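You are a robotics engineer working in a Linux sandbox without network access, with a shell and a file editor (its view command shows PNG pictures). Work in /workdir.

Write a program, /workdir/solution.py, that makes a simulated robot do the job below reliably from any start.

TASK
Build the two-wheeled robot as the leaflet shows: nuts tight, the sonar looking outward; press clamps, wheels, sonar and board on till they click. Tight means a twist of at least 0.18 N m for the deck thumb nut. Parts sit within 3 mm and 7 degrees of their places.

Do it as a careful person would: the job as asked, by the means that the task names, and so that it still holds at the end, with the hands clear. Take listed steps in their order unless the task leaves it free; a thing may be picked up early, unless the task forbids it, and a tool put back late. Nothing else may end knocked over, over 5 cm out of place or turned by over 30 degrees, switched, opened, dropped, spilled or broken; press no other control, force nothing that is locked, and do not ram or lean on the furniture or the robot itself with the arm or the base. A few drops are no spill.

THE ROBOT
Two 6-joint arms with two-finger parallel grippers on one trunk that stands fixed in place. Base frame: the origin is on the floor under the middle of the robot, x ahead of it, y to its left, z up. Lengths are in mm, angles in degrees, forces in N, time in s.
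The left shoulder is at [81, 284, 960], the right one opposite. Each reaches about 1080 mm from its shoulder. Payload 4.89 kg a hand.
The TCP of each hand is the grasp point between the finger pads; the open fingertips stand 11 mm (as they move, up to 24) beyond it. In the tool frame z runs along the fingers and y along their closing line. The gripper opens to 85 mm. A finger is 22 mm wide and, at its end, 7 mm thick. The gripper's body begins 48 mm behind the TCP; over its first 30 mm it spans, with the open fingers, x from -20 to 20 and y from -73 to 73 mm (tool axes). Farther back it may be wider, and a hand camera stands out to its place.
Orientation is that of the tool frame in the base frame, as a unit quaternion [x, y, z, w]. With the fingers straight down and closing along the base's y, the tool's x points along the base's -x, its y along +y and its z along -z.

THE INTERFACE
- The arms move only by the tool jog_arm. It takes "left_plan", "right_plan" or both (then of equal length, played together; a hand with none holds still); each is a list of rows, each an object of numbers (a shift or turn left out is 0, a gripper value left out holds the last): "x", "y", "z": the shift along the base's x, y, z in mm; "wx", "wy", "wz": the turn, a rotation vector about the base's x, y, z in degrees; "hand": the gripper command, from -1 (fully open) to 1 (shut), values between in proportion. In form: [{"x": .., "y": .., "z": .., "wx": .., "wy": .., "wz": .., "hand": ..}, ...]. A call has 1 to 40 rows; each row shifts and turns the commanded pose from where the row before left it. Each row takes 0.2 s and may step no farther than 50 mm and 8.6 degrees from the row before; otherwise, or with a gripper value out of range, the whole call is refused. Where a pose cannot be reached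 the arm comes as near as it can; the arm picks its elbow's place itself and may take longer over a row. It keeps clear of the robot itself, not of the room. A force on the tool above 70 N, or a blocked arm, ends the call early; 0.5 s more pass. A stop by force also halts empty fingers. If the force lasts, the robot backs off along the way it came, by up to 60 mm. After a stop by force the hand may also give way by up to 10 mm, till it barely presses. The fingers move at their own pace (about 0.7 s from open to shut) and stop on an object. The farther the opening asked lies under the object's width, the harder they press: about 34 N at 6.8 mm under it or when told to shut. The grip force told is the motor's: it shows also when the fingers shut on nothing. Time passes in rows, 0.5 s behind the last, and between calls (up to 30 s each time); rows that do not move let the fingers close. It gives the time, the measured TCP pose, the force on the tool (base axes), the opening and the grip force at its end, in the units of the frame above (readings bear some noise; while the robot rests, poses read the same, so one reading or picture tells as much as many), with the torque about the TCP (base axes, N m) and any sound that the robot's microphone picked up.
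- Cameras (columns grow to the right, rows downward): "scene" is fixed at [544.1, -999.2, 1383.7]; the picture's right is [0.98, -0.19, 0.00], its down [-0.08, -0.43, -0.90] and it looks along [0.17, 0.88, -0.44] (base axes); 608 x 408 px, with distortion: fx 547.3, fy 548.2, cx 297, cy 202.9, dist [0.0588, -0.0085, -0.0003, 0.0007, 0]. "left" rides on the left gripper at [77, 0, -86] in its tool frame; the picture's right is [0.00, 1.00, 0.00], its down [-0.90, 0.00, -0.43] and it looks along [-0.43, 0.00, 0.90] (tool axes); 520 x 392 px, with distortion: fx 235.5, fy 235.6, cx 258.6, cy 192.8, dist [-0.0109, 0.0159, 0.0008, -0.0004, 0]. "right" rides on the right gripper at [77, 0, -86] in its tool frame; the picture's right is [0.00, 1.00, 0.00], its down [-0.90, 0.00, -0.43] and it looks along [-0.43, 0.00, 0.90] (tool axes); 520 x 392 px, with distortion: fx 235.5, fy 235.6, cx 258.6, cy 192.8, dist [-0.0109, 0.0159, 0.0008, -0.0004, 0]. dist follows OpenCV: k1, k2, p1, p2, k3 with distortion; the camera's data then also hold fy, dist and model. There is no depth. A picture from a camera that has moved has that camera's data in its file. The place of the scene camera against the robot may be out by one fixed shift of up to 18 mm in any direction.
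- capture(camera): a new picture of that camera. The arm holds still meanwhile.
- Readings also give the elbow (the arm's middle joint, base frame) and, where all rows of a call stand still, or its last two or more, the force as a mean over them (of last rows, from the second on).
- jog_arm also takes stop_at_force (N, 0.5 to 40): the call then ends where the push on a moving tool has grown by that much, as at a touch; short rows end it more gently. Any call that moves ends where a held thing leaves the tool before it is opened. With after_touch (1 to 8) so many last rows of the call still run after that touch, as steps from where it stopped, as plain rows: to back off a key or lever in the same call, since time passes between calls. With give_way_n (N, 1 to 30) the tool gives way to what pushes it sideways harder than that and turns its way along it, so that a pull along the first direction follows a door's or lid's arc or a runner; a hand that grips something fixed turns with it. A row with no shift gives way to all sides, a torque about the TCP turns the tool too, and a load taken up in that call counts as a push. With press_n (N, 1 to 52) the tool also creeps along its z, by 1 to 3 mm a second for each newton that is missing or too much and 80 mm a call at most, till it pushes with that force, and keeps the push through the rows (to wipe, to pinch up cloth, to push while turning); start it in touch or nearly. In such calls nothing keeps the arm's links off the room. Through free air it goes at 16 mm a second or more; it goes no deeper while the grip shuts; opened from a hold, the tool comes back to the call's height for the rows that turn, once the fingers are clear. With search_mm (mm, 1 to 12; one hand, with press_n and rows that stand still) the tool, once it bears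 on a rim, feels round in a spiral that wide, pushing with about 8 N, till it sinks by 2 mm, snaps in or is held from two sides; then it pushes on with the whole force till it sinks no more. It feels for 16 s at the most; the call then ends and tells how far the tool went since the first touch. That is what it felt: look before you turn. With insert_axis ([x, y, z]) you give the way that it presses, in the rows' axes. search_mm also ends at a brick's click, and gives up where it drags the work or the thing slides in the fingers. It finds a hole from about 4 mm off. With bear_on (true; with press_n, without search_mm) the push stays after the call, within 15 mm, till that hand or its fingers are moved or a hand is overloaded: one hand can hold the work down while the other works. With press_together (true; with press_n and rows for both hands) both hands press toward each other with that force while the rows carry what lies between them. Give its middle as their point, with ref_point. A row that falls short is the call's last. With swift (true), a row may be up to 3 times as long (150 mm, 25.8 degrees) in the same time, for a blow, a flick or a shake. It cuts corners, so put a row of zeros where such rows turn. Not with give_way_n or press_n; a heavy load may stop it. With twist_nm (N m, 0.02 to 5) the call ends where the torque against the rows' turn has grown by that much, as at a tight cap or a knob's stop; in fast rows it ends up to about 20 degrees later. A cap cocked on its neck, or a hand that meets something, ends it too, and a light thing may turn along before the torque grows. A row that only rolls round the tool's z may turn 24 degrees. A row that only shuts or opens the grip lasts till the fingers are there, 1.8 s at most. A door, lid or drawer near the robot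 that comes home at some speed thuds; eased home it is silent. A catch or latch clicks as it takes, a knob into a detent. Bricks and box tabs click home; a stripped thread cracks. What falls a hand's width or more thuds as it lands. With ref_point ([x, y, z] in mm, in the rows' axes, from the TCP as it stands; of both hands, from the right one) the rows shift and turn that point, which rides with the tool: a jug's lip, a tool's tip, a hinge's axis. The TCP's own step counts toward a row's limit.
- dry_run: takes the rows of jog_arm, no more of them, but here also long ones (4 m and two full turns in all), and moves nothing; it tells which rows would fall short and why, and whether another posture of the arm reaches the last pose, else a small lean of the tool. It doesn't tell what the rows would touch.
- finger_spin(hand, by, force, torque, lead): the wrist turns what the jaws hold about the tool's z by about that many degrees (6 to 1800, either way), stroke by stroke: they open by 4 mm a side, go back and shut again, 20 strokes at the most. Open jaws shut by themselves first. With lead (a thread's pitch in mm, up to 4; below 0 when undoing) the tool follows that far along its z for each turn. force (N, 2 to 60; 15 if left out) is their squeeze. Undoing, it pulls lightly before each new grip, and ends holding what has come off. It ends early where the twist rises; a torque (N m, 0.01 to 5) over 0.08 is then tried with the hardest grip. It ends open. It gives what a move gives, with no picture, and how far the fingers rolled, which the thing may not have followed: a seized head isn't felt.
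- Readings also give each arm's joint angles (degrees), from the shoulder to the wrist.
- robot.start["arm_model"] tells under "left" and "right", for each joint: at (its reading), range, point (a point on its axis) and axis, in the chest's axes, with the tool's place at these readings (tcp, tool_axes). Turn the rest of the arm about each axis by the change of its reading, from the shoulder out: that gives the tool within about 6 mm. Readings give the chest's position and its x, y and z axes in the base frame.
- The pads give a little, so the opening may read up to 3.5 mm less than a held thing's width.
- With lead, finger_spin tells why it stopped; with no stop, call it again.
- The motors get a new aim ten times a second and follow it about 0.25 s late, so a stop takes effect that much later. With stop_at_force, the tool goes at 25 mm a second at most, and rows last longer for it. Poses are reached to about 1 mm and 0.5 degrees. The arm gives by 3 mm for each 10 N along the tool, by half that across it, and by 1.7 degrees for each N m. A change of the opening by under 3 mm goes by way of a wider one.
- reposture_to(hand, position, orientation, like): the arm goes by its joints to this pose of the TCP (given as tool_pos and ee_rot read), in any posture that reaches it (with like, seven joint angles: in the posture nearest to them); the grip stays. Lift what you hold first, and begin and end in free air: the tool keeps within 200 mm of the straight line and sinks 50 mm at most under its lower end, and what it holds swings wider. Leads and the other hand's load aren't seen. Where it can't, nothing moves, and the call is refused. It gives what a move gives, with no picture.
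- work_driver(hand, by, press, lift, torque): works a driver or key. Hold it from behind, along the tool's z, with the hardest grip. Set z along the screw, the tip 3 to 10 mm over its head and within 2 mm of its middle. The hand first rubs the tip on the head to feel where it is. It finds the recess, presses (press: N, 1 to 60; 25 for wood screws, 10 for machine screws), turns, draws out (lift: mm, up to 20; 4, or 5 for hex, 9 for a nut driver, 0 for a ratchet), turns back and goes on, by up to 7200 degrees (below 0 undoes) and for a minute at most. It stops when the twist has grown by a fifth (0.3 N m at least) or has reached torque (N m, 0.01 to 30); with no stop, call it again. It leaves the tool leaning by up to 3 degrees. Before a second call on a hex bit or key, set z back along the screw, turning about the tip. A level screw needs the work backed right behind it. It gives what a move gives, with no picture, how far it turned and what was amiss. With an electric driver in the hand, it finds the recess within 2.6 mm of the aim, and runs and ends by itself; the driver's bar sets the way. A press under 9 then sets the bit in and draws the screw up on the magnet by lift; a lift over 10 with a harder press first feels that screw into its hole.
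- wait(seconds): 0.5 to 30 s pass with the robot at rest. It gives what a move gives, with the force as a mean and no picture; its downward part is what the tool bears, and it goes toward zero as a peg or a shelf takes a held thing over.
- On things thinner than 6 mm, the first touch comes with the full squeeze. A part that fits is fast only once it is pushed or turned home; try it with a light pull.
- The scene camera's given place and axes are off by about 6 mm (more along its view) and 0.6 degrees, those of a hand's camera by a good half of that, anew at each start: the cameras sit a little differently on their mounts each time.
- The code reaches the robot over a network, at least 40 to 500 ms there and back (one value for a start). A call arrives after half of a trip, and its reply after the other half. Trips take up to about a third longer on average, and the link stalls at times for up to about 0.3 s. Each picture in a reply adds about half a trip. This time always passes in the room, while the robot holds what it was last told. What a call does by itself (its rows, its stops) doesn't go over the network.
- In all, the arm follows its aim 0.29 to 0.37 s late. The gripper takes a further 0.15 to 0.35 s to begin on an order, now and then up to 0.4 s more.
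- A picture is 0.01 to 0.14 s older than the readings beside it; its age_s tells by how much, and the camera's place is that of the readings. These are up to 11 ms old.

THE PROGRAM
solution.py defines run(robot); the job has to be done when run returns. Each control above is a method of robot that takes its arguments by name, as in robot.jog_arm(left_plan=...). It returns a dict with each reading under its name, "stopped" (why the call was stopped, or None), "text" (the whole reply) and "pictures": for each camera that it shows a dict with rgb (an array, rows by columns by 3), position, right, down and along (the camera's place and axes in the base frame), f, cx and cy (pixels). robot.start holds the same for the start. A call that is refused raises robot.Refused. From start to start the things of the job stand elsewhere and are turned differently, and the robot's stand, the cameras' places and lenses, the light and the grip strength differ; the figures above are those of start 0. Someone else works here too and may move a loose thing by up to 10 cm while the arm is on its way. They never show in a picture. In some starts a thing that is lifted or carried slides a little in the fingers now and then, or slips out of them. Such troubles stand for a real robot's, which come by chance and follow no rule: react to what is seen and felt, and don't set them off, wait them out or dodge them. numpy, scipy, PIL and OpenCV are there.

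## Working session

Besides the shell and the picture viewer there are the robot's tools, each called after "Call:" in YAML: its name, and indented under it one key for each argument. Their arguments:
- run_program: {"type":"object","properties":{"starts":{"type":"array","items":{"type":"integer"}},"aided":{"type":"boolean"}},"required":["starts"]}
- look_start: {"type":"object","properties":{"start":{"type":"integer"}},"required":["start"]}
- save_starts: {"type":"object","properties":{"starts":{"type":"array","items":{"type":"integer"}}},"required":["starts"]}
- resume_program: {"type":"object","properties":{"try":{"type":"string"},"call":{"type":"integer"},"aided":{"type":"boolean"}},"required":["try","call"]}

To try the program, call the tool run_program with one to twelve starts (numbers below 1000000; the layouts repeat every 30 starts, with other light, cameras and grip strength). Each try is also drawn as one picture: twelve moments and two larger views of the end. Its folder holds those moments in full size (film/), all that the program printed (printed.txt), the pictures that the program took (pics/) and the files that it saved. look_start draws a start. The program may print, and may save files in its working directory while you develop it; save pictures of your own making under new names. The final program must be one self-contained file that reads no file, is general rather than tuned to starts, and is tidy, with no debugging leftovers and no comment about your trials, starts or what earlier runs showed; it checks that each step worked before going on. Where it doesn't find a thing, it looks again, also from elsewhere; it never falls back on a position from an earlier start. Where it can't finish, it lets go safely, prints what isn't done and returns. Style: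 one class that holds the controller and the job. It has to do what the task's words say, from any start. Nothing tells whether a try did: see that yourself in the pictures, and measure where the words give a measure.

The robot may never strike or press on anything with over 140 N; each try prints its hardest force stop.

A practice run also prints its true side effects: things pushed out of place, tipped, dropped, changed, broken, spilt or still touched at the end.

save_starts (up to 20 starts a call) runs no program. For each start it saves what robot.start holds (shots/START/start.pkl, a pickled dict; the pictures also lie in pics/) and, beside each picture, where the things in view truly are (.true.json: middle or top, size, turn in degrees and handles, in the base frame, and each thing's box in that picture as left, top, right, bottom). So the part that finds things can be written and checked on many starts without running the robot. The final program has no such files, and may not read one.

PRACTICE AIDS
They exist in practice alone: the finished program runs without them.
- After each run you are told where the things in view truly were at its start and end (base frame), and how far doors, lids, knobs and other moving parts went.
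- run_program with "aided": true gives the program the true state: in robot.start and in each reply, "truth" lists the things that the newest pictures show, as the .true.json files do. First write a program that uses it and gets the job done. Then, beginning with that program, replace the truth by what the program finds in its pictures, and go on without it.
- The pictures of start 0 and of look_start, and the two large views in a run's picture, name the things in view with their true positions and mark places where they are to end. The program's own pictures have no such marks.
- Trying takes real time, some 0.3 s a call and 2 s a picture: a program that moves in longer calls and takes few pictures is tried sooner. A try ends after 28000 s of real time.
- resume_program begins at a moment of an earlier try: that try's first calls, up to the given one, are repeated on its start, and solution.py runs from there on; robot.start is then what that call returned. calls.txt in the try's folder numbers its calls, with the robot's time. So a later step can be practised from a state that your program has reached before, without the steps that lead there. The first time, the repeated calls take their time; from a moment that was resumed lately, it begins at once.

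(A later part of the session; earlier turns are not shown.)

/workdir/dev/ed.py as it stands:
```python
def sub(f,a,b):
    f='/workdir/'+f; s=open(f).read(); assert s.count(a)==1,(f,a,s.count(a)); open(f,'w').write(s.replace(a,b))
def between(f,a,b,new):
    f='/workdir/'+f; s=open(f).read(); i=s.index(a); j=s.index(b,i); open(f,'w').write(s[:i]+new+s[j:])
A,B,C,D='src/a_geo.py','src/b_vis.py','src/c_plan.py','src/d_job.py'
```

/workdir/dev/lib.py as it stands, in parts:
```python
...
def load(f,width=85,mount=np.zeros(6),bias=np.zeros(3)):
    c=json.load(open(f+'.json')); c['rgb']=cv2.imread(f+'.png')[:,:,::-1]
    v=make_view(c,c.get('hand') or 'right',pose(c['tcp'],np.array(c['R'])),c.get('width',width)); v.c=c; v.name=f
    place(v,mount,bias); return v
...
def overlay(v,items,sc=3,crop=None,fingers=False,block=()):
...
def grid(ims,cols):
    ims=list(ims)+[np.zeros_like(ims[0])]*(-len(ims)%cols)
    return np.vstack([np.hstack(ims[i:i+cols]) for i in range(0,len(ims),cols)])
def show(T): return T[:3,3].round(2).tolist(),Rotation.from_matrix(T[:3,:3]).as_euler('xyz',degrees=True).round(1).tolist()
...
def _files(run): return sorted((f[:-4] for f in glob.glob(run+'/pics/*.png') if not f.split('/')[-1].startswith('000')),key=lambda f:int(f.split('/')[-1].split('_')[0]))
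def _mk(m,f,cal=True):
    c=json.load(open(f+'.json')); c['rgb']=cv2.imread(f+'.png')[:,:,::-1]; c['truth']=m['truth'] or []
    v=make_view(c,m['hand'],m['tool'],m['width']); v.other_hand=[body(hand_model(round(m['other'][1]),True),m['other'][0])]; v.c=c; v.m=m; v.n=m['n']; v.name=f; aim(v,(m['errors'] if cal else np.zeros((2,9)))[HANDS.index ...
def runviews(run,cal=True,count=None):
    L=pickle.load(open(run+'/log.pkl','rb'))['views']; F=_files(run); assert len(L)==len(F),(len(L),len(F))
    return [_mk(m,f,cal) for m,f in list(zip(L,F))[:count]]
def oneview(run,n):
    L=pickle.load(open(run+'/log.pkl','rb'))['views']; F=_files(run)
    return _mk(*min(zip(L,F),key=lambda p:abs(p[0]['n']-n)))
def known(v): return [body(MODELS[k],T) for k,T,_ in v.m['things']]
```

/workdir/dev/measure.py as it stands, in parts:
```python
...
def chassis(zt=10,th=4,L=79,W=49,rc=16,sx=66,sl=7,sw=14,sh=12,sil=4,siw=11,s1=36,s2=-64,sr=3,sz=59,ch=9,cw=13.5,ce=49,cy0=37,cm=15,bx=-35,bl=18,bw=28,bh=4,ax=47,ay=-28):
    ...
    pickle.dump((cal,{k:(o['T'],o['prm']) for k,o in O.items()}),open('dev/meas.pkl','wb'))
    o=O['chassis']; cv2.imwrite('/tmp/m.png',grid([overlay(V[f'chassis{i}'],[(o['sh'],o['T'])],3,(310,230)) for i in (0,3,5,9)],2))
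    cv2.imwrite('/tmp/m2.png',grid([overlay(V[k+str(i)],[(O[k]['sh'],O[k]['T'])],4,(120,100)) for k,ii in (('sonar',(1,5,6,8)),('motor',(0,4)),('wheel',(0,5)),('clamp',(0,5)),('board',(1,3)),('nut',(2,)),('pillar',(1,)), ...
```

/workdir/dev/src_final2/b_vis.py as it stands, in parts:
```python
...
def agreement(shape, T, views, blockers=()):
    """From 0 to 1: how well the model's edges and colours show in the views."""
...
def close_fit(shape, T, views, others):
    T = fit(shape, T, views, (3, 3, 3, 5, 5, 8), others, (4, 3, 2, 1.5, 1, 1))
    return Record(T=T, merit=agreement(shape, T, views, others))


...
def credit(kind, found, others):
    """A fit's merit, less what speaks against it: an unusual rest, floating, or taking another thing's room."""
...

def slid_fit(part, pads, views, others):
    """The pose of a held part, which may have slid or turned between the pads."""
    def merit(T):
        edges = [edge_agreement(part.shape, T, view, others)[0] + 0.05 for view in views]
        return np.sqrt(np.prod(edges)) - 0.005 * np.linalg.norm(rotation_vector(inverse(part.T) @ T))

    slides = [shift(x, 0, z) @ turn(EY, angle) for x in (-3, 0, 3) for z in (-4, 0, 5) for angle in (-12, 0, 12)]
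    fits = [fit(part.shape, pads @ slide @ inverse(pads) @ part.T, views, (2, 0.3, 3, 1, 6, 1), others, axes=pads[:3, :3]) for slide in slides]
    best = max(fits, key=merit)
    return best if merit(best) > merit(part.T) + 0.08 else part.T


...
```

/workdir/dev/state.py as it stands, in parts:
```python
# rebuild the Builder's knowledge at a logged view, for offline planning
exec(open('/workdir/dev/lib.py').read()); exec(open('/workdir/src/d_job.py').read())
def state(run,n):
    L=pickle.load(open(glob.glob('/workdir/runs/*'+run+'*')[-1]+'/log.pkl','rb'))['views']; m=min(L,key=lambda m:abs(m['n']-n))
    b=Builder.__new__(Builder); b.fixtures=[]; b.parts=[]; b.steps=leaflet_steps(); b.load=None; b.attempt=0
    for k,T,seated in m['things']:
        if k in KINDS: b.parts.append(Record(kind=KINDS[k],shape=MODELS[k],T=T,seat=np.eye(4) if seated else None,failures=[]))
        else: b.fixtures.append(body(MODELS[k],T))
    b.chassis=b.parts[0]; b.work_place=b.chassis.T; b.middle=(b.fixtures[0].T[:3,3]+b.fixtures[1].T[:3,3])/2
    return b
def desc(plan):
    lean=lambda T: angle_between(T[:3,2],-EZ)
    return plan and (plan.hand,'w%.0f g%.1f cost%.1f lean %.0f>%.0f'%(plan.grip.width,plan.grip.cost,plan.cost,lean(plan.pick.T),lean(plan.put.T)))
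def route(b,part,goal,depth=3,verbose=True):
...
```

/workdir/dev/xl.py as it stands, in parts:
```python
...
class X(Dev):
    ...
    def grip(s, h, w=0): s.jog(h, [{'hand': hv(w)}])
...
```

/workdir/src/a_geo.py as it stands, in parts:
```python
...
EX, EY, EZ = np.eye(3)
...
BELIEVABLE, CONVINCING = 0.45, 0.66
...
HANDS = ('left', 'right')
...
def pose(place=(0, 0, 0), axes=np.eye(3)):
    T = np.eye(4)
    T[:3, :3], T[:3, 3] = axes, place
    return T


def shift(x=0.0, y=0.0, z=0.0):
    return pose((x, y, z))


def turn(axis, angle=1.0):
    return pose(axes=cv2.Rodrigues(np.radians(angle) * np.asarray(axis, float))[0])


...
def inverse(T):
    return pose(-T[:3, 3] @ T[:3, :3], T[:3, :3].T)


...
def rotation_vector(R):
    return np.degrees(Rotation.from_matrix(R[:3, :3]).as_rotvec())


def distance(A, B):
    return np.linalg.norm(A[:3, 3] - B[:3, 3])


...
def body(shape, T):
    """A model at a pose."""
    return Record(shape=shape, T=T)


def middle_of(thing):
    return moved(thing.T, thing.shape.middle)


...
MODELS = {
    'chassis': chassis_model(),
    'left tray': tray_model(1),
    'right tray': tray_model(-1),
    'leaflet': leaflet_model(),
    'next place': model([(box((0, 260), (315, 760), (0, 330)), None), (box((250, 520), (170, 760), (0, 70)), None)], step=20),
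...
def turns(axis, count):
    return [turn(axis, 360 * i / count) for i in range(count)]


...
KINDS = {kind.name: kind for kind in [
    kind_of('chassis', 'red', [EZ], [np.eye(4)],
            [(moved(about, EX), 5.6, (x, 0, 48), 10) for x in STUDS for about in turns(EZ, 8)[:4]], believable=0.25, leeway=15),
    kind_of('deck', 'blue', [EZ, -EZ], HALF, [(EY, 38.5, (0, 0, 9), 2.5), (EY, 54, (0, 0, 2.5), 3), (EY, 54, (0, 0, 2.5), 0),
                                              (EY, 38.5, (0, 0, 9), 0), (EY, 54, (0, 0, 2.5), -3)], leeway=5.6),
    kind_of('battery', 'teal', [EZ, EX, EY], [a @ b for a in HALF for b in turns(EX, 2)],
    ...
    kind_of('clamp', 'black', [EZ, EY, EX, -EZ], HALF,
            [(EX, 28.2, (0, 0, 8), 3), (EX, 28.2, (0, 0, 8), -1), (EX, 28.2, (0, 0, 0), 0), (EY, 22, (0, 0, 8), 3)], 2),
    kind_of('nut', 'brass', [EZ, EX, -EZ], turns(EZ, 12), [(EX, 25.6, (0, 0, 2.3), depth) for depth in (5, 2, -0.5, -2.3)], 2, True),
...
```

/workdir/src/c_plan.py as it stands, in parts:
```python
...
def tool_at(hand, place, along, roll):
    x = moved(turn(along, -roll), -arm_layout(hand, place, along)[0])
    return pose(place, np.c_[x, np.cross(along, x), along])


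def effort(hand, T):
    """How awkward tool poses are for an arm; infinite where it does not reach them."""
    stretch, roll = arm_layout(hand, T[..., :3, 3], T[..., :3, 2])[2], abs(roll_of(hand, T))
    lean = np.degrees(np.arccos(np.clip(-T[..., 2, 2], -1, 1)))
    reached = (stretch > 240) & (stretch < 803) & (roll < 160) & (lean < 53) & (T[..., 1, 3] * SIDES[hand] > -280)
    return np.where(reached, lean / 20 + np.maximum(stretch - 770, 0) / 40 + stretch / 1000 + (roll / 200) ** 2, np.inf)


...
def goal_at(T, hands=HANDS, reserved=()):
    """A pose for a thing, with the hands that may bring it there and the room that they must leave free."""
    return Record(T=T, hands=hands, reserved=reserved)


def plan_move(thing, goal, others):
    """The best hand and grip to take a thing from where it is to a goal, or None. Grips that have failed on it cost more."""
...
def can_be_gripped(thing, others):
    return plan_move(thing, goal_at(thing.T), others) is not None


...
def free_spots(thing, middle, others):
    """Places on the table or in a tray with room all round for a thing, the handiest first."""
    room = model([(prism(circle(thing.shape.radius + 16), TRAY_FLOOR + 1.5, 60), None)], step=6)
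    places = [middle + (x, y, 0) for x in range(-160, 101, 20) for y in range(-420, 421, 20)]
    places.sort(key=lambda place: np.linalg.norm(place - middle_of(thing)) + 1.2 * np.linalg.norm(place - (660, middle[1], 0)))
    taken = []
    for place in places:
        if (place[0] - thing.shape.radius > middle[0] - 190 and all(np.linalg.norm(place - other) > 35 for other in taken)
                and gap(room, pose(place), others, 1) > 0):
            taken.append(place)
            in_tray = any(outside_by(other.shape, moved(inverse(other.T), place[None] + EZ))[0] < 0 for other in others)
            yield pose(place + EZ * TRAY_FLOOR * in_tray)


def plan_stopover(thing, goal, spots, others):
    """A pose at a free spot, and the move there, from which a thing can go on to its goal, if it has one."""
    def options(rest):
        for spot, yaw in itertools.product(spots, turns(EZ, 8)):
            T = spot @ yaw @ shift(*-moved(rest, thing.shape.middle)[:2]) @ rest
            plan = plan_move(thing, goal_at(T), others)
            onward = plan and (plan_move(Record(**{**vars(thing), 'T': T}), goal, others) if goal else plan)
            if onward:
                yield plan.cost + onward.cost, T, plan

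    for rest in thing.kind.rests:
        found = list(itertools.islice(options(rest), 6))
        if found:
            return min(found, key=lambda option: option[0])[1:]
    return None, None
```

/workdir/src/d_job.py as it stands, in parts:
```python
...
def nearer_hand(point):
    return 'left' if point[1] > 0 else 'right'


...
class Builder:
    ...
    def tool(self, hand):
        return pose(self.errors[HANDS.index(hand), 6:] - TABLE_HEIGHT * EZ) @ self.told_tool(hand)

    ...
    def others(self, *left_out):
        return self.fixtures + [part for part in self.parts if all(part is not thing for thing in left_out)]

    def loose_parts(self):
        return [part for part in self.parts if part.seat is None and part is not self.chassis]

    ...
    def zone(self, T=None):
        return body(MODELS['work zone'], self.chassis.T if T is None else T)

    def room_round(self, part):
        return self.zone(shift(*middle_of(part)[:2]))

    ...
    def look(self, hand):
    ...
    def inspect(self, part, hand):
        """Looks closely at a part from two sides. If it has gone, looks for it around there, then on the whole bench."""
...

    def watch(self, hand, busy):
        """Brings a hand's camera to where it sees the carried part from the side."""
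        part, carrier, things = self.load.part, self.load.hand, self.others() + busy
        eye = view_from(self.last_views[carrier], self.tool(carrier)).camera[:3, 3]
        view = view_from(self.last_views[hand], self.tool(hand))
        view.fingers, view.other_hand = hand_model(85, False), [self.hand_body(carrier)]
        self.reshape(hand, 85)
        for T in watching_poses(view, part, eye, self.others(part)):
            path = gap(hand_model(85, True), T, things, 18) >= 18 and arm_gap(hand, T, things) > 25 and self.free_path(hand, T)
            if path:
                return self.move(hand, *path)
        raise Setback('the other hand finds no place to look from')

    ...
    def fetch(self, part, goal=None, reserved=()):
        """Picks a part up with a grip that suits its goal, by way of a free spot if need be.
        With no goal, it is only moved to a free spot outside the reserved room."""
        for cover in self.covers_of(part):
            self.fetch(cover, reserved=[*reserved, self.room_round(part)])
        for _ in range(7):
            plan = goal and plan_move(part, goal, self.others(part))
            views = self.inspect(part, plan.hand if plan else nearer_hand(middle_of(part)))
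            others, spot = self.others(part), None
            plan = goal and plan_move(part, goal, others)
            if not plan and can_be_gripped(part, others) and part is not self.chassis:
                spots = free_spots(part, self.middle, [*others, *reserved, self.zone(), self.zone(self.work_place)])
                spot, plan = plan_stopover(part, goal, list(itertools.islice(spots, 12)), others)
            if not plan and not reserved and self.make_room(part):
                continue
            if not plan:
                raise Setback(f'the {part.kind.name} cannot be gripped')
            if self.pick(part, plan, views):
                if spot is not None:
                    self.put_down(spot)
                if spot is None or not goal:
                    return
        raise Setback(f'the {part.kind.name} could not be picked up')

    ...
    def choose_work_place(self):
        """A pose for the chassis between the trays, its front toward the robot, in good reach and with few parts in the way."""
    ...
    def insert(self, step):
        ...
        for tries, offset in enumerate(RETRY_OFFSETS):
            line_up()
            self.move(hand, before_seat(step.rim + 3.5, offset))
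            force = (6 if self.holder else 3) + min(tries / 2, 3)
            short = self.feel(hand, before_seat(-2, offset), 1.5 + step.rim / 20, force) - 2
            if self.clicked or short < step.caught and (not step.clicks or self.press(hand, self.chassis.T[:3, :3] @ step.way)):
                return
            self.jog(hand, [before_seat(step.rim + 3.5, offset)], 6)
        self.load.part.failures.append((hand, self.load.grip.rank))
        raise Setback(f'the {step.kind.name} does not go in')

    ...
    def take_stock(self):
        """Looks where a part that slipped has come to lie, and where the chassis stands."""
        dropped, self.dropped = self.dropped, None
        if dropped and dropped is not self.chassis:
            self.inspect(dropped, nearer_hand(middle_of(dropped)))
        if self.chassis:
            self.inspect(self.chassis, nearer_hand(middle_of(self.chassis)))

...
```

```bash
cd /workdir && grep -E "pick|put|SETBACK|search|refine" runs/039_start2026/trace.txt | sed -n '/#413/,$p' | cut -c1-170 | head -50; cat > /tmp/t.py <<'EOF'
exec(open('/workdir/dev/lib.py').read())
run='/workdir/runs/039_start2026'
ims=[]
for n in (253,254,297,306,409,413,422,423):
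    v=oneview(run,n); K=known(v); c=[k for k,m in zip(K,v.m['things']) if m[0]=='clamp' and not m[2]]
    c.sort(key=lambda k:distance(k.T,shift(690,70,30)))
    im=overlay(v,c[:1],3,(130,110)); cv2.putText(im,str(v.n),(3,14),0,0.5,(255,0,255),1); ims.append(im)
cv2.imwrite('/tmp/m.png',grid(ims,4))
EOF
OMP_NUM_THREADS=1 python /tmp/t.py
cat > /tmp/t2.py <<'EOF'
exec(open('/workdir/dev/state.py').read())
b=state('039_start2018',99)
d=next(p for p in b.parts if p.kind.name=='deck'); o=b.others(d)
print(show(d.T),can_be_gripped(d,o),desc(plan_move(d,goal_at(d.T),o)))
n=max((p for p in b.parts if p.kind.name=='clamp'),key=lambda p:p.T[1,3]); b.work_place=b.choose_work_place()
print('spots',len(list(free_spots(d,b.middle,[*o,b.room_round(n),b.zone(),b.zone(b.work_place)]))),len(list(free_spots(d,b.middle,[*o,b.zone(),b.zone(b.work_place)]))))
EOF
OMP_NUM_THREADS=1 python /tmp/t2.py
```

```text
  #413 refine clamp True [658.3 50.8 30.7|-0.6 -20.3 154.8] d0.1 ['0.58', '0.56', '0.64'] truth[-0.3, 0.2, 0.3]
  #491 SETBACK the clamp does not go in
  #491 put [658.4 50.7 30.6|-0.5 -20.3 154.8]
  #511 refine clamp True [658.2 51.6 26.6|0.0 -0.0 158.4] d4.4 ['0.69', '0.63'] truth[-0.2, 0.4, -0.6]
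  #511 pick clamp right w28 g0.9 cost3.3 lean 0>0 roll 40>60 open 39>38
  #514 refine clamp True [658.0 51.5 26.8|0.0 -0.0 157.5] d0.3 ['0.71', '0.61', '0.62'] truth[0.0, 0.5, -0.8]
  #591 SETBACK the clamp does not go in
  #591 put [657.9 51.5 26.8|0.0 0.0 -22.4]
  #614 refine clamp True [658.0 52.2 26.7|-0.0 0.0 -21.5] d0.4 ['0.70', '0.68'] truth[-0.0, -0.2, -0.7]
  #614 pick clamp right w28 g0.9 cost3.9 lean 0>0 roll 40>60 open 39>38
  #617 refine clamp True [657.9 52.2 27.0|-0.0 0.0 -22.0] d0.4 ['0.70', '0.67', '0.63'] truth[0.1, -0.2, -1.0]
  #697 SETBACK the clamp does not go in
  #697 put [656.5 52.7 27.0|0.1 -0.1 -21.9]
  #714 refine clamp True [656.5 51.9 27.3|0.0 0.0 -21.3] d0.6 ['0.59', '0.57'] truth[0.5, 0.1, -1.3]
  #714 pick clamp left w28 g0.9 cost3.9 lean 0>0 roll 89>-74 open 44>38
  #717 refine clamp True [656.5 52.0 27.3|-0.0 0.0 -21.3] d0.0 ['0.59', '0.57', '0.58'] truth[0.5, 0.0, -1.3]
  #795 SETBACK the clamp does not go in
  #795 put [656.6 51.9 27.3|0.3 0.1 158.9]
  #813 refine clamp True [657.6 52.1 26.9|0.0 0.0 158.7] d1.5 ['0.75', '0.62'] truth[-0.6, -0.1, -0.9]
  #813 pick clamp right w28 g0.9 cost4.9 lean 0>0 roll 41>60 open 39>38
  #816 refine clamp True [657.4 52.2 27.1|0.0 0.0 158.7] d0.2 ['0.75', '0.61', '0.56'] truth[-0.4, -0.2, -1.1]
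  #895 SETBACK the clamp does not go in
  #895 put [657.0 52.3 27.1|0.1 -0.1 -21.6]
  #909 refine clamp True [656.6 51.9 27.3|-0.0 0.0 -21.4] d0.6 ['0.61', '0.54'] truth[0.4, 0.1, -1.3]
  #909 pick clamp left w28 g0.9 cost4.9 lean 0>0 roll 89>-75 open 44>38
  #912 refine clamp True [656.6 51.9 27.3|0.0 0.0 -21.2] d0.1 ['0.60', '0.55', '0.58'] truth[0.4, 0.1, -1.3]
  #990 SETBACK the clamp does not go in
  #990 put [656.2 52.0 27.3|-0.1 0.1 158.9]
  #1010 refine clamp True [656.9 52.9 26.7|0.0 -0.0 159.7] d1.1 ['0.75', '0.63'] truth[0.1, 0.1, -0.7]
  #1010 pick clamp right w28 g0.9 cost5.9 lean 0>0 roll 41>60 open 44>38
  #1014 refine clamp True [656.8 52.9 26.9|0.0 -0.0 159.6] d0.2 ['0.75', '0.62', '0.61'] truth[0.2, 0.1, -0.9]
  #1093 SETBACK the clamp does not go in
  #1093 put [656.1 53.2 26.9|0.2 -0.1 -20.4]
([711.01, 249.08, 28.41], [-0.8, -15.5, 7.2]) True ('left', 'w54 g0.9 cost2.5 lean 5>5')
spots 0 0
```

View /tmp/m.png

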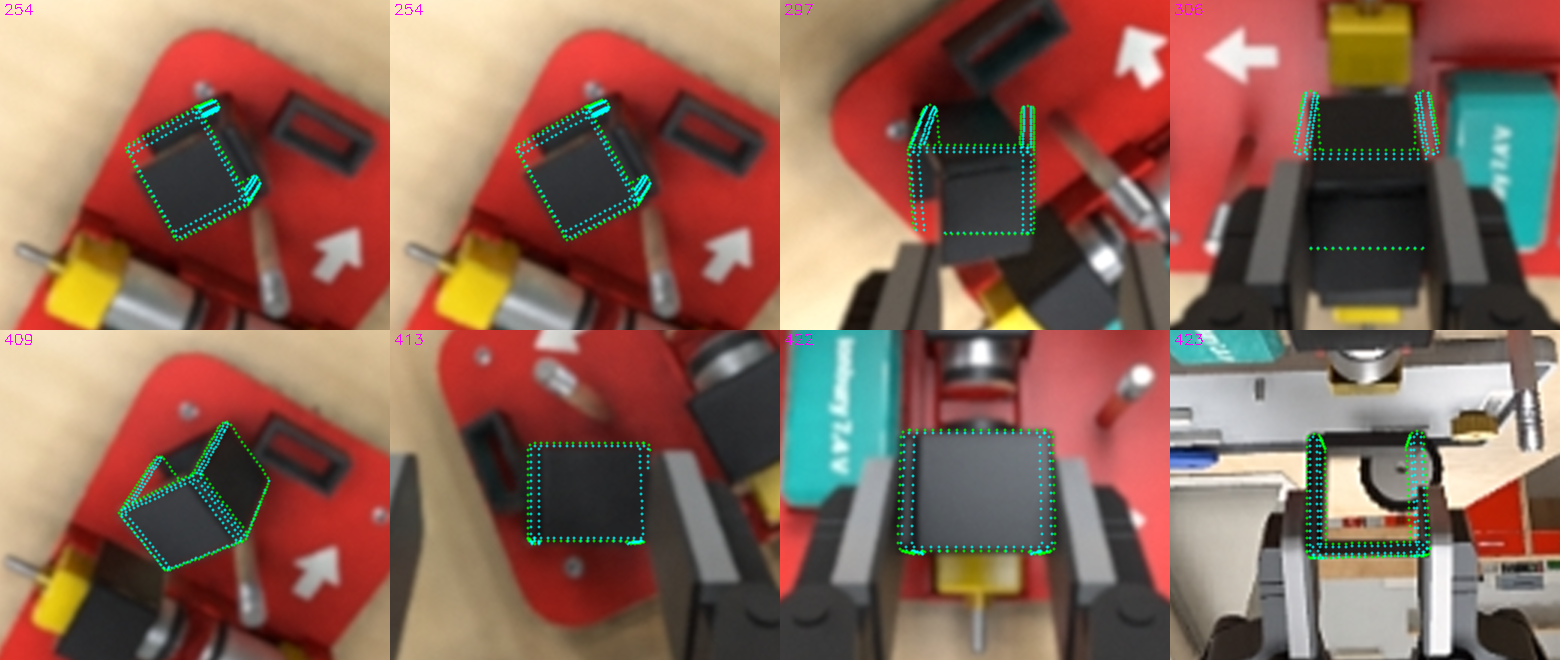

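```bash
cd /workdir && sed -n '/#514/,/#560/p' runs/039_start2026/trace.txt | cut -c1-170 | head -14; cat > /tmp/t.py <<'EOF'
exec(open('/workdir/dev/lib.py').read())
run='/workdir/runs/039_start2026'
ims=[]
for n in (307,391,423,510,524,525,727,728):
    v=oneview(run,n); K=known(v); c=[k for k,m in zip(K,v.m['things']) if m[0]=='motor']
    c.sort(key=lambda k:-k.T[1,3])
    im=overlay(v,c[:1],3,(130,110)); cv2.putText(im,str(v.n),(3,14),0,0.5,(255,0,255),1); ims.append(im)
    print(v.n,[(t['name'][-5:],t['centre'],t['yaw'],t['size']) for t in v.c['truth'] if t['name'].endswith('motor')])
cv2.imwrite('/tmp/m.png',grid(ims,4))
EOF
OMP_NUM_THREADS=1 python /tmp/t.py
```

```text
  #514 refine clamp True [658.0 51.5 26.8|0.0 -0.0 157.5] d0.3 ['0.71', '0.61', '0.62'] truth[0.0, 0.5, -0.8]
  #523 hold [0.0, -0.0, 0.0] [-0.0, -0.0, 0.0] ['0.42', '0.34'] truth[-1.0, 0.9, -0.9]
  #523 chassis True [-0.28 0.02 0.00|-0.0 -0.0 -0.1] 0.65 truth[-0.1, 0.7, -0.0]
  #525 feel 27.0 [1.6, 0.1, 27.0] [-1.1, 0.4, 1.0] [0.0, -0.01, 0.0] True 28.4
  #528 hold [-0.0, -0.0, 0.0] [0.0, 0.0, -0.0] ['0.44', '0.40'] truth[-0.5, 0.4, -0.3]
  #528 chassis True [0.10 0.11 -0.00|0.0 0.0 0.0] 0.66 truth[-0.0, 0.8, -0.0]
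  #530 feel 27.1 [-0.4, 0.5, 27.1] [0.8, 0.3, -1.3] [0.06, -0.02, 0.01] True 28.4
  #533 hold [0.0, 0.0, 0.0] [0.0, 0.0, -0.0] ['0.42', '0.39'] truth[-1.0, 0.1, -0.1]
  #533 chassis True [-0.02 -0.04 0.00|-0.0 -0.0 -0.0] 0.68 truth[-0.1, 0.7, -0.0]
  #535 feel 26.9 [-0.4, -1.0, 26.9] [-0.5, 0.2, 0.4] [0.03, 0.01, -0.02] True 28.4
  #538 hold [0.0, 0.0, 0.0] [0.0, 0.0, -0.0] ['0.46', '0.39'] truth[-0.1, 0.2, -0.4]
  #538 chassis True [-0.06 0.05 0.00|-0.0 0.0 0.0] 0.67 truth[-0.1, 0.8, -0.0]
  #540 feel 27.0 [-0.4, -0.3, 27.0] [-0.6, 0.9, 0.3] [-0.02, -0.04, -0.02] True 28.4
  #543 hold [-0.0, 0.0, 0.0] [0.0, 0.0, 0.0] ['0.40', '0.37'] truth[-0.5, -0.1, -0.4]
307 [('motor', [705.0, 106.0, 766.0], 10.0, [20.0, 20.0, 57.0]), ('motor', [705.0, 41.0, 766.0], 170.0, [20.0, 20.0, 57.0])]
391 [('motor', [705.0, 106.0, 766.0], 10.0, [20.0, 20.0, 57.0]), ('motor', [705.0, 41.0, 766.0], 17.0, [20.0, 20.0, 57.0])]
423 [('motor', [705.0, 106.0, 766.0], 10.0, [20.0, 20.0, 57.0]), ('motor', [705.0, 41.0, 766.0], 17.0, [20.0, 20.0, 57.0])]
509 [('motor', [706.0, 106.0, 766.0], -88.0, [20.0, 20.0, 57.0]), ('motor', [705.0, 41.0, 766.0], 19.0, [20.0, 20.0, 57.0])]
523 [('motor', [706.0, 106.0, 766.0], -87.0, [20.0, 20.0, 57.0]), ('motor', [705.0, 41.0, 766.0], 19.0, [20.0, 20.0, 57.0])]
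523 [('motor', [706.0, 106.0, 766.0], -87.0, [20.0, 20.0, 57.0]), ('motor', [705.0, 41.0, 766.0], 19.0, [20.0, 20.0, 57.0])]
727 [('motor', [706.0, 107.0, 766.0], -86.0, [20.0, 20.0, 57.0]), ('motor', [705.0, 41.0, 766.0], 143.0, [20.0, 20.0, 57.0])]
727 [('motor', [706.0, 107.0, 766.0], -86.0, [20.0, 20.0, 57.0]), ('motor', [705.0, 41.0, 766.0], 143.0, [20.0, 20.0, 57.0])]
```

View /tmp/m.png

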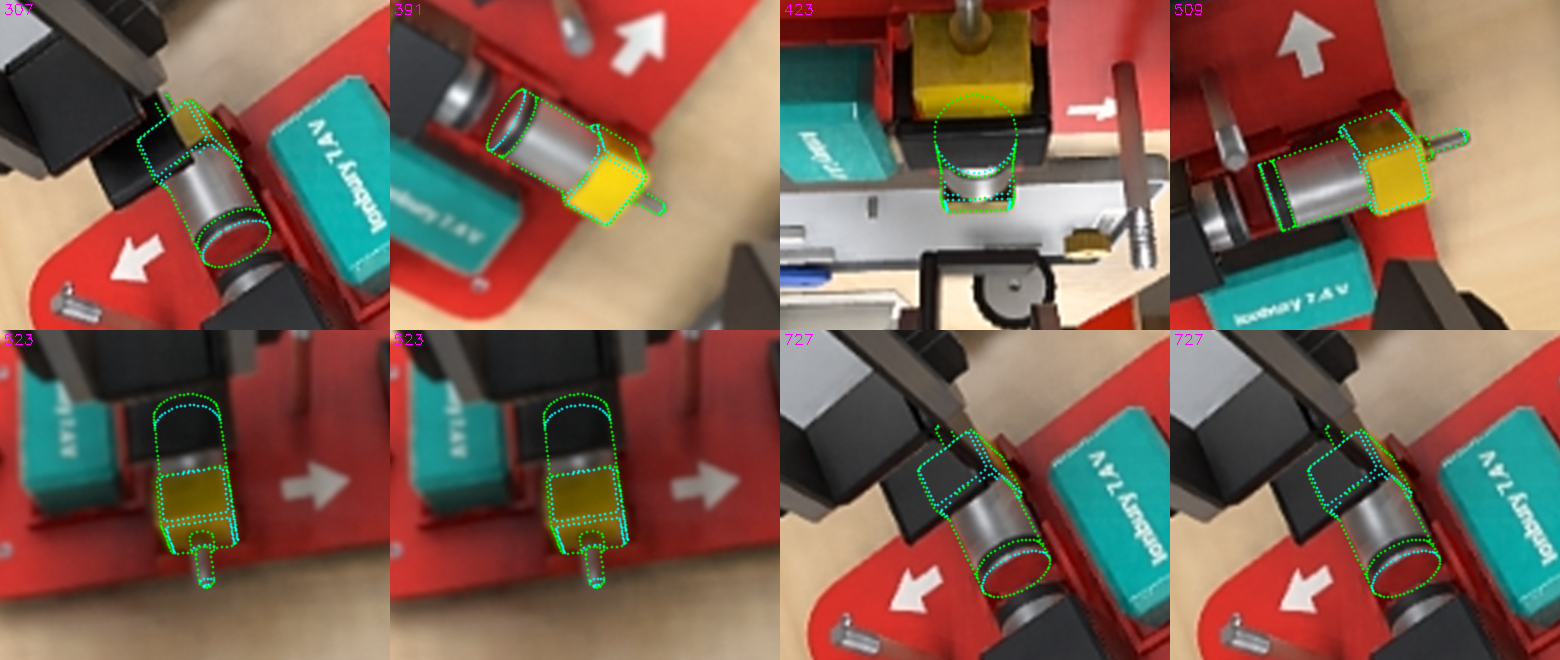

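```bash
cd /workdir && cat > /tmp/t.py <<'EOF'
exec(open('/workdir/dev/lib.py').read())
import re
kind=KINDS['clamp']; sh=kind.shape
LOOK=[a@b for a in turns(EY,4) for b in (np.eye(4),turn(EZ,90),turn(EX,90))]
def table(T,views,others):
    F=[close_fit(sh,T@a,views,others) for a in LOOK]
    return F
def cases(run):
    tr=open(run+'/trace.txt').read()
    L=pickle.load(open(run+'/log.pkl','rb'))['views']; F=_files(run)
    if len(L)!=len(F): return
    idx={m['n']:i for i,m in enumerate(L)}
    for m in re.finditer(r"#(\d+) refine clamp True \[(\S+) (\S+) (\S+)\|(\S+) (\S+) (\S+)\] d\S+ \[([^\]]*)\]",tr):
        n=int(m[1]); k=m[8].count(',')+1; i=idx[n]
        T=pose([float(x) for x in m.groups()[1:4]],Rotation.from_euler('xyz',[float(x) for x in m.groups()[4:7]],degrees=True).as_matrix())
        V=[_mk(L[j],F[j]) for j in range(i-k+1,i+1)]
        K=known(V[-1]); me=min((b for b in K if b.shape is sh),key=lambda b:distance(b.T,T))
        yield n,T,V,[b for b in K if b is not me]
def report(run,verbose):
    for n,T,V,O in cases(run):
        F=table(T,V,O); c=np.array([f.merit for f in F]); j=1+np.argmax(c[1:])
        if verbose or c[j]>c[0]-0.06: print(run[-13:],n,len(V),'up',T[2,:3].round(1),'own %.2f best other %d %.2f'%(c[0],j,c[j]),'up',F[j].T[2,:3].round(1),'credit %.2f %.2f'%(credit(kind,F[0],O),credit(kind,F[j],O)),flush=True)
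        M.append(c[0]-c[j])
M=[]
if sys.argv[1]=='a':
    report('/workdir/runs/039_start2026',True)
    M=[]
    for r in sorted(glob.glob('/workdir/runs/033*')): report(r,False)
else:
    for r in sorted(glob.glob('/workdir/runs/03[24]*')): report(r,False)
print(len(M),np.percentile(M,[0,5,25,50,75]).round(2))
EOF
export OMP_NUM_THREADS=1; (timeout 250 python /tmp/t.py a > /tmp/a.txt 2>&1 & timeout 250 python /tmp/t.py b > /tmp/b.txt 2>&1; wait); cat /tmp/a.txt /tmp/b.txt
```

```text
039_start2026 231 2 up [-0.  0.  1.] own 0.72 best other 9 0.69 up [ 1.  0. -0.] credit 0.72 0.61
039_start2026 234 3 up [-0.  0.  1.] own 0.73 best other 9 0.69 up [ 1.  0. -0.] credit 0.73 0.61
039_start2026 254 2 up [ 0.4 -0.1  0.9] own 0.47 best other 11 0.63 up [ 1. -0. -0.] credit 0.47 0.55
039_start2026 265 2 up [-0.1  0.   1. ] own 0.75 best other 9 0.72 up [1.  0.  0.2] credit 0.75 0.64
039_start2026 270 3 up [-0.1 -0.   1. ] own 0.75 best other 9 0.72 up [ 1.  -0.   0.2] credit 0.75 0.64
039_start2026 294 2 up [ 0.4 -0.1  0.9] own 0.46 best other 11 0.62 up [ 1. -0. -0.] credit 0.46 0.54
039_start2026 297 3 up [ 0.3 -0.1  0.9] own 0.44 best other 11 0.59 up [ 1. -0.  0.] credit 0.44 0.51
039_start2026 409 2 up [ 0.4 -0.   0.9] own 0.58 best other 3 0.62 up [-0.9  0.   0.4] credit 0.58 0.54
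039_start2026 413 3 up [ 0.3 -0.   0.9] own 0.60 best other 3 0.63 up [-0.9 -0.   0.4] credit 0.60 0.55
039_start2026 511 2 up [0. 0. 1.] own 0.67 best other 3 0.70 up [-1.  0. -0.] credit 0.67 0.62
039_start2026 514 3 up [0. 0. 1.] own 0.64 best other 3 0.71 up [-1.  0. -0.] credit 0.64 0.63
039_start2026 614 2 up [-0.  0.  1.] own 0.70 best other 9 0.73 up [ 1. -0.  0.] credit 0.70 0.65
039_start2026 617 3 up [-0.  0.  1.] own 0.67 best other 9 0.73 up [ 1. -0. -0.] credit 0.67 0.65
039_start2026 714 2 up [-0.  0.  1.] own 0.59 best other 9 0.64 up [1. 0. 0.] credit 0.59 0.56
039_start2026 717 3 up [-0.  0.  1.] own 0.59 best other 9 0.64 up [1. 0. 0.] credit 0.59 0.56
039_start2026 813 2 up [0. 0. 1.] own 0.69 best other 3 0.72 up [-1.  0. -0.] credit 0.69 0.64
039_start2026 816 3 up [0. 0. 1.] own 0.64 best other 3 0.71 up [-1.  0. -0.] credit 0.64 0.63
039_start2026 909 2 up [-0.  0.  1.] own 0.58 best other 9 0.64 up [1. 0. 0.] credit 0.58 0.56
039_start2026 912 3 up [-0.  0.  1.] own 0.59 best other 9 0.64 up [ 1. -0. -0.] credit 0.59 0.56
039_start2026 1010 2 up [0. 0. 1.] own 0.70 best other 3 0.74 up [-1.  0. -0.] credit 0.70 0.66
039_start2026 1014 3 up [0. 0. 1.] own 0.67 best other 3 0.73 up [-1.  0. -0.] credit 0.67 0.65
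Traceback (most recent call last):
  File "/tmp/t.py", line 31, in <module>
    print(len(M),np.percentile(M,[0,5,25,50,75]).round(2))
                 ~~~~~~~~~~~~~^^^^^^^^^^^^^^^^^^
IndexError: index -1 is out of bounds for axis 0 with size 0
Traceback (most recent call last):
  File "/tmp/t.py", line 30, in <module>
    for r in sorted(glob.glob('/workdir/runs/03[24]*')): report(r,False)
                                                         ~~~~~~^^^^^^^^^
  File "/tmp/t.py", line 20, in report
    for n,T,V,O in cases(run):
                   ~~~~~^^^^^
  File "/tmp/t.py", line 9, in cases
    tr=open(run+'/trace.txt').read()
       ~~~~^^^^^^^^^^^^^^^^^^
FileNotFoundError: [Errno 2] No such file or directory: '/workdir/runs/032_start1064/trace.txt'
```

```bash
cd /workdir && for r in runs/03[2-9]*; do echo -n "$(basename $r):$(ls $r/pics 2>/dev/null | wc -l):$(ls $r/log.pkl 2>/dev/null | wc -l) "; done; echo; cat >> /tmp/t.py <<'EOF'
EOF
sed -i '/^M=\[\]/,$d' /tmp/t.py; cat >> /tmp/t.py <<'EOF'
import os
M=[]
R=[r for r in sorted(glob.glob('/workdir/runs/0[23]*')) if os.path.exists(r+'/log.pkl') and os.path.exists(r+'/trace.txt') and '039_start2026' not in r]
for r in R[int(sys.argv[1])::2]: report(r,False)
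print(len(M),np.percentile(M,[0,5,25,50,75]).round(2))
EOF
sed -i 's/c\[j\]>c\[0\]-0.06/c[j]>c[0]-0.02/' /tmp/t.py
export OMP_NUM_THREADS=1; (timeout 250 python /tmp/t.py 0 > /tmp/a.txt 2>&1 & timeout 250 python /tmp/t.py 1 > /tmp/b.txt 2>&1; wait); cat /tmp/a.txt /tmp/b.txt
```

```text
032_start1064:0:0 033_start1044:0:1 033_start1045:0:1 033_start1046:0:1 033_start1050:0:1 033_start1051:0:1 033_start1077:0:1 033_start1078:0:1 033_start1079:0:1 034_start1044:0:1 034_start1082:0:1 034_start1083:0:1 034_start1085:0:1 034_start1086:0:1 034_start1087:0:1 034_start1088:0:1 034_start1089:0:1 035_start1044:0:1 035_start1060:0:1 035_start1087:0:1 035_start1089:0:1 036_start1044:170:1 036_start1046:198:1 036_start1060:196:1 037_start2000:302:0 037_start2003:392:0 037_start2007:286:0 037_start2011:1278:0 037_start2014:346:0 037_start2018:278:0 037_start2022:290:0 037_start2026:362:0 038_start2010:306:0 038_start2011:276:0 038_start2013:302:0 038_start2015:284:0 038_start2019:354:0 038_start2024:316:0 038_start2025:332:0 038_start2029:346:0 039_start2011:132:1 039_start2018:120:1 039_start2022:116:1 039_start2026:686:1 
039_start2022 79 2 up [0. 0. 1.] own 0.77 best other 9 0.77 up [ 1.  0. -0.] credit 0.77 0.69
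039_start2022 82 3 up [0. 0. 1.] own 0.78 best other 3 0.77 up [-1.  0. -0.] credit 0.78 0.69
4 [-0.   -0.    0.01  0.03  0.04]
036_start1044 95 2 up [0. 0. 1.] own 0.70 best other 9 0.69 up [ 1. -0.  0.] credit 0.70 0.61
036_start1044 99 3 up [0. 0. 1.] own 0.68 best other 9 0.68 up [ 1. -0. -0.] credit 0.68 0.60
2 [-0.    0.    0.    0.01  0.01]
```

```bash
cd /workdir && python - <<'EOF'
exec(open('dev/ed.py').read())
sub(B, '''def slid_fit(part, pads, views, others):
''', '''def right_way_up(part, views, others):
    """A part's pose, or the one some quarter turns from it that has much the same outline and fits the views clearly better."""
    middle = pose(part.shape.middle)
    ways = [about @ tipped for about in turns(EZ, 4) for tipped in (*turns(EX, 4), turn(EY, 90), turn(EY, -90))]
    fits = [close_fit(part.shape, part.T @ middle @ way @ inverse(middle), views, others) for way in ways]
    best = max(fits, key=merit_of)
    return best.T if best.merit > max(BELIEVABLE, fits[0].merit + 0.025) else part.T


def slid_fit(part, pads, views, others):
''')
sub(D, '''    def watch(self, hand, busy):
''', '''    def doubt_hold(self):
        """Marks the grip as one that has failed, and checks that the carried part is the way up that it was taken to be."""
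        load = self.load
        load.part.failures.append((load.hand, load.grip.rank))
        views = [self.look(hand) for hand in HANDS]
        change = inverse(load.part.T) @ right_way_up(load.part, views, self.others(load.part))
        load.hold, load.origin = load.hold @ change, load.origin @ change

    def watch(self, hand, busy):
''')
sub(D, """        self.load.part.failures.append((hand, self.load.grip.rank))
""", """        self.doubt_hold()
""")
sub(D, """            self.inspect(dropped, nearer_hand(middle_of(dropped)))
""", """            views = self.inspect(dropped, nearer_hand(middle_of(dropped)))
            dropped.T = right_way_up(dropped, views, self.others(dropped))
""")
sub(C, "for x in range(-160, 101, 20) for y in range(-420, 421, 20)]", "for x in range(-160, 201, 20) for y in range(-440, 441, 20)]")
EOF
cat > /tmp/t.py <<'EOF'
exec(open('/workdir/dev/lib.py').read())
import re,os
def held(run,only=None):
    tr=open(run+'/trace.txt').read(); L=pickle.load(open(run+'/log.pkl','rb'))['views']; F=_files(run)
    idx={m['n']:i for i,m in enumerate(L)}; last=-99
    for m in re.finditer(r"#(\d+) hold",tr):
        n=int(m[1]); skip=n-last<8; last=n
        if skip and not (only and n in only): continue
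        i=idx[n]; V=[_mk(L[j],F[j]) for j in (i-1,i)]; name,hold=L[i]['load']; T=V[0].tool@hold; sh=MODELS[name]
        K=known(V[-1]); me=min((b for b in K if b.shape is sh),key=lambda b:distance(b.T,T)); O=[b for b in K if b is not me]
        t=time.time(); U=right_way_up(body(sh,T),V,O)
        print(run[-9:],n,name,'%.2f -> %.2f'%(agreement(sh,T,V,O),agreement(sh,U,V,O)),rotation_vector(inverse(T)@U).round(),'%.1fs'%(time.time()-t),flush=True)
if sys.argv[1]=='0':
    held('/workdir/runs/039_start2026',(372,)); held('/workdir/runs/039_start2011')
else:
    for r in glob.glob('/workdir/runs/036*'): held(r)
EOF
cat > /tmp/t2.py <<'EOF'
exec(open('/workdir/dev/state.py').read())
b=state('039_start2026',510); c=min((p for p in b.loose_parts() if p.kind.name=='clamp'),key=lambda p:distance(p.T,b.chassis.T))
c.T=shift(658,51.6,26.3)@turn(EZ,158)@turn(EY,90); goal=goal_at(b.chassis.T@b.steps[4].seat if (b.chassis.T@b.steps[4].seat)[1,3]>74 else b.chassis.T@b.steps[3].seat)
print(route(b,c,goal))
seen={}
for r in sorted(glob.glob('/workdir/runs/0[23]*/log.pkl'))[::-1]:
    run=r.split('/')[-2]; lay=int(run.split('start')[1])%30
    if lay in seen: continue
    try: L=pickle.load(open(r,'rb'))['views']; m=next(m for m in L if len(m['things'])>=17)
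    except StopIteration: continue
    b=state(run,m['n']); b.work_place=b.choose_work_place(); d=next(p for p in b.parts if p.kind.name=='deck'); o=b.others(d)
    S=list(itertools.islice(free_spots(d,b.middle,[*o,b.zone(),b.zone(b.work_place)]),12))
    seen[lay]=(len(S),sum(np.isfinite(effort(nearer_hand(s[:3,3]),tool_at(nearer_hand(s[:3,3]),s[:3,3]+20*EZ,-EZ,0))) for s in S))
print(sorted((k,int(a),int(b)) for k,(a,b) in seen.items()))
EOF
export OMP_NUM_THREADS=1; (timeout 250 python /tmp/t.py 0 > /tmp/a.txt 2>&1 & (timeout 250 python /tmp/t.py 1; timeout 200 python /tmp/t2.py) > /tmp/b.txt 2>&1; wait); cat /tmp/a.txt /tmp/b.txt
```

```text
start2026 135 battery 0.64 -> 0.64 [0. 0. 0.] 0.8s
start2026 161 motor 0.49 -> 0.49 [0. 0. 0.] 0.8s
start2026 214 motor 0.40 -> 0.40 [0. 0. 0.] 0.7s
start2026 281 clamp 0.47 -> 0.47 [0. 0. 0.] 0.9s
start2026 307 clamp 0.23 -> 0.52 [-66. -59. -69.] 0.8s
start2026 372 clamp 0.29 -> 0.57 [-62. -58. -71.] 0.8s
start2026 423 clamp 0.53 -> 0.70 [-1. 91. -1.] 0.8s
start2026 523 clamp 0.38 -> 0.51 [ 126.    0. -127.] 0.9s
start2026 629 clamp 0.40 -> 0.53 [-127.   -1.  126.] 0.9s
start2026 727 clamp 0.39 -> 0.57 [-126.   -0. -128.] 0.8s
start2026 827 clamp 0.26 -> 0.55 [ -1. -91.   1.] 0.9s
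start2026 922 clamp 0.45 -> 0.56 [-125.    2. -126.] 0.9s
start2026 1024 clamp 0.39 -> 0.54 [-127.   -1.  125.] 1.1s
start2011 195 battery 0.33 -> 0.33 [0. 0. 0.] 0.8s
start2011 225 motor 0.56 -> 0.56 [0. 0. 0.] 0.9s
start2011 277 motor 0.51 -> 0.62 [  0. -90.   0.] 0.9s
start1044 198 pillar 0.38 -> 0.38 [0. 0. 0.] 0.4s
start1044 223 pillar 0.16 -> 0.16 [0. 0. 0.] 0.4s
start1044 253 deck 0.33 -> 0.33 [0. 0. 0.] 0.8s
start1044 280 nut 0.53 -> 0.53 [0. 0. 0.] 0.5s
start1046 144 pillar 0.28 -> 0.45 [ 0. -0. 88.] 0.4s
start1046 168 pillar 0.25 -> 0.25 [0. 0. 0.] 0.4s
start1046 192 deck 0.58 -> 0.85 [178.  -0.   0.] 0.7s
start1046 216 nut 0.70 -> 0.70 [0. 0. 0.] 0.5s
start1060 149 pillar 0.32 -> 0.60 [179.  -1.  -0.] 0.4s
start1060 176 pillar 0.53 -> 0.46 [ 1.  1. 88.] 0.4s
start1060 204 deck 0.58 -> 0.58 [0. 0. 0.] 0.7s
start1060 228 nut 0.63 -> 0.63 [0. 0. 0.] 0.5s
['blocked']
[(0, 12, 12), (1, 8, 8), (2, 12, 12), (3, 5, 4), (4, 8, 8), (5, 12, 9), (6, 12, 12), (7, 10, 10), (8, 12, 12), (9, 9, 9), (10, 7, 3), (11, 10, 10), (12, 9, 9), (13, 12, 12), (14, 11, 10), (15, 12, 11), (16, 12, 12), (17, 12, 12), (18, 12, 12), (19, 9, 5), (20, 10, 8), (21, 12, 11), (22, 12, 11), (23, 9, 5), (24, 12, 12), (25, 12, 11), (26, 4, 4), (27, 12, 12), (28, 12, 12), (29, 12, 12)]
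```

```bash
cd /workdir && python - <<'EOF'
exec(open('dev/ed.py').read())
between(B, "def right_way_up(part, views, others):", "def slid_fit", '''def right_way_up(part, views, others):
    """A part's pose. A clamp has much the same outline any way up, so it is turned if that fits the views clearly better."""
    if part.kind.name != 'clamp':
        return part.T
    ways = [about @ tipped for about in turns(EY, 4) for tipped in (np.eye(4), turn(EX, 90), turn(EZ, 90))]
    fits = [close_fit(part.shape, part.T @ way, views, others) for way in ways]
    best = max(fits, key=merit_of)
    return best.T if best.merit > max(BELIEVABLE, fits[0].merit + 0.025) else part.T


''')
sub(A, "(EX, 28.2, (0, 0, 0), 0), (EY, 22, (0, 0, 8), 3)], 2),", """(EX, 28.2, (0, 0, 0), 0), (EY, 22, (0, 0, 8), 3),
             (EY, 22, (9, 0, 3), 0), (EZ, 28.4, (9, 0, 0), 0)], 2),""")
sub(D, """                spots = free_spots(part, self.middle, [*others, *reserved, self.zone(), self.zone(self.work_place)])
                spot, plan = plan_stopover(part, goal, list(itertools.islice(spots, 12)), others)
""", """                spots = list(itertools.islice(free_spots(part, self.middle, [*others, *reserved, self.zone(), self.zone(self.work_place)]), 12))
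                spot, plan = plan_stopover(part, goal, spots, others) or plan_stopover(part, None, spots, others) or (None, None)
""")
sub(C, """            return min(found, key=lambda option: option[0])[1:]
    return None, None
""", """            return min(found, key=lambda option: option[0])[1:]
""")
sub(C, "from which a thing can go on to its goal, if it has one.", "from which a thing can go on to its goal, if it has one; or None.")
EOF
cat > /tmp/t2.py <<'EOF'
exec(open('/workdir/dev/state.py').read())
def route(b,part,goal):
    out=[]
    for _ in range(4):
        t=time.time(); others=b.others(part); plan=plan_move(part,goal,others)
        if plan: out.append(('goal',desc(plan),plan.grip.rank)); break
        if not can_be_gripped(part,others): out.append('blocked'); break
        spots=list(itertools.islice(free_spots(part,b.middle,[*others,b.zone()]),12))
        spot,plan=plan_stopover(part,goal,spots,others) or plan_stopover(part,None,spots,others) or (None,None)
        if not plan: out.append('no stopover'); break
        out.append((spot[:3,3].round().tolist(),spot[2,:3].round().tolist(),desc(plan),plan.grip.rank,'%.0fs'%(time.time()-t))); part.T=spot
    return out
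b=state('039_start2026',510); c=min((p for p in b.loose_parts() if p.kind.name=='clamp'),key=lambda p:distance(p.T,b.chassis.T))
goal=goal_at(max((b.chassis.T@s.seat for s in b.steps[3:5]),key=lambda T:T[1,3]))
cases=[shift(658,51.6,26.3)@turn(EZ,158)@turn(EY,90),shift(658,51.6,26.3)@turn(EZ,158)@turn(EY,-90),shift(660,100,26.3)@turn(EZ,20)@turn(EY,90),
 shift(600,160,14.1)@turn(EZ,30)@turn(EY,90),shift(760,230,18.1)@turn(EZ,100)@turn(EY,-90),shift(820,60,14.1)@turn(EZ,70)@turn(EY,90),shift(600,160,14.2)@turn(EZ,30)@turn(EY,180),shift(760,230,15)@turn(EZ,100)@turn(EX,90)]
for T in cases[int(sys.argv[1])::2]:
    c.T=T; print(T[:3,3],T[2,:3].round(),route(b,c,goal),flush=True)
EOF
export OMP_NUM_THREADS=1; (timeout 280 python /tmp/t2.py 0 > /tmp/a.txt 2>&1 & timeout 280 python /tmp/t2.py 1 > /tmp/b.txt 2>&1; wait); cat /tmp/a.txt /tmp/b.txt; python /tmp/t.py 0 | grep clamp
```

```text
[658.   51.6  26.3] [-1.  0.  0.] [([586.0, 171.0, 11.0], [-0.0, 1.0, 0.0], ('left', 'w28 g4.5 cost10.1 lean 50>40'), 5, '29s'), ('goal', ('left', 'w28 g0.0 cost5.9 lean 40>50'), 0)]
[660.  100.   26.3] [-1.  0.  0.] [([586.0, 171.0, 14.0], [0.0, 0.0, 1.0], ('left', 'w22 g2.7 cost9.8 lean 40>50'), 3, '1s'), ('goal', ('left', 'w28 g0.9 cost2.2 lean 0>0'), 1)]
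[760.  230.   18.1] [1. 0. 0.] [([706.0, 231.0, 18.0], [0.0, 0.0, 1.0], ('left', 'w22 g2.7 cost8.5 lean 40>50'), 3, '1s'), ('goal', ('left', 'w28 g0.9 cost2.3 lean 0>0'), 1)]
[600.  160.   14.2] [-0.  0. -1.] [([586.0, 171.0, 11.0], [-0.0, 1.0, 0.0], ('left', 'w28 g1.8 cost7.4 lean 50>40'), 2, '1s'), ('goal', ('left', 'w28 g0.0 cost5.6 lean 40>50'), 0)]
[658.   51.6  26.3] [1. 0. 0.] [([586.0, 171.0, 11.0], [-0.0, 1.0, 0.0], ('left', 'w28 g4.5 cost10.3 lean 50>40'), 5, '10s'), ('goal', ('left', 'w28 g0.0 cost5.6 lean 40>50'), 0)]
[600.  160.   14.1] [-1.  0.  0.] [([586.0, 171.0, 14.0], [0.0, 0.0, 1.0], ('left', 'w22 g2.7 cost8.2 lean 40>50'), 3, '1s'), ('goal', ('left', 'w28 g0.9 cost2.2 lean 0>0'), 1)]
[820.   60.   14.1] [-1.  0.  0.] [([846.0, 31.0, 14.0], [0.0, 0.0, 1.0], ('left', 'w22 g2.7 cost8.7 lean 50>40'), 3, '3s'), ('goal', ('left', 'w28 g0.9 cost2.5 lean 0>0'), 1)]
[760. 230.  15.] [0. 1. 0.] [('goal', ('left', 'w28 g2.7 cost9.5 lean 40>50'), 0)]
Traceback (most recent call last):
  File "/tmp/t.py", line 14, in <module>
    held('/workdir/runs/039_start2026',(372,)); held('/workdir/runs/039_start2011')
    ~~~~^^^^^^^^^^^^^^^^^^^^^^^^^^^^^^^^^^^^^^
  File "/tmp/t.py", line 11, in held
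    t=time.time(); U=right_way_up(body(sh,T),V,O)
                     ~~~~~~~~~~~~^^^^^^^^^^^^^^^^
  File "<string>", line 662, in right_way_up
AttributeError: 'types.SimpleNamespace' object has no attribute 'kind'
```

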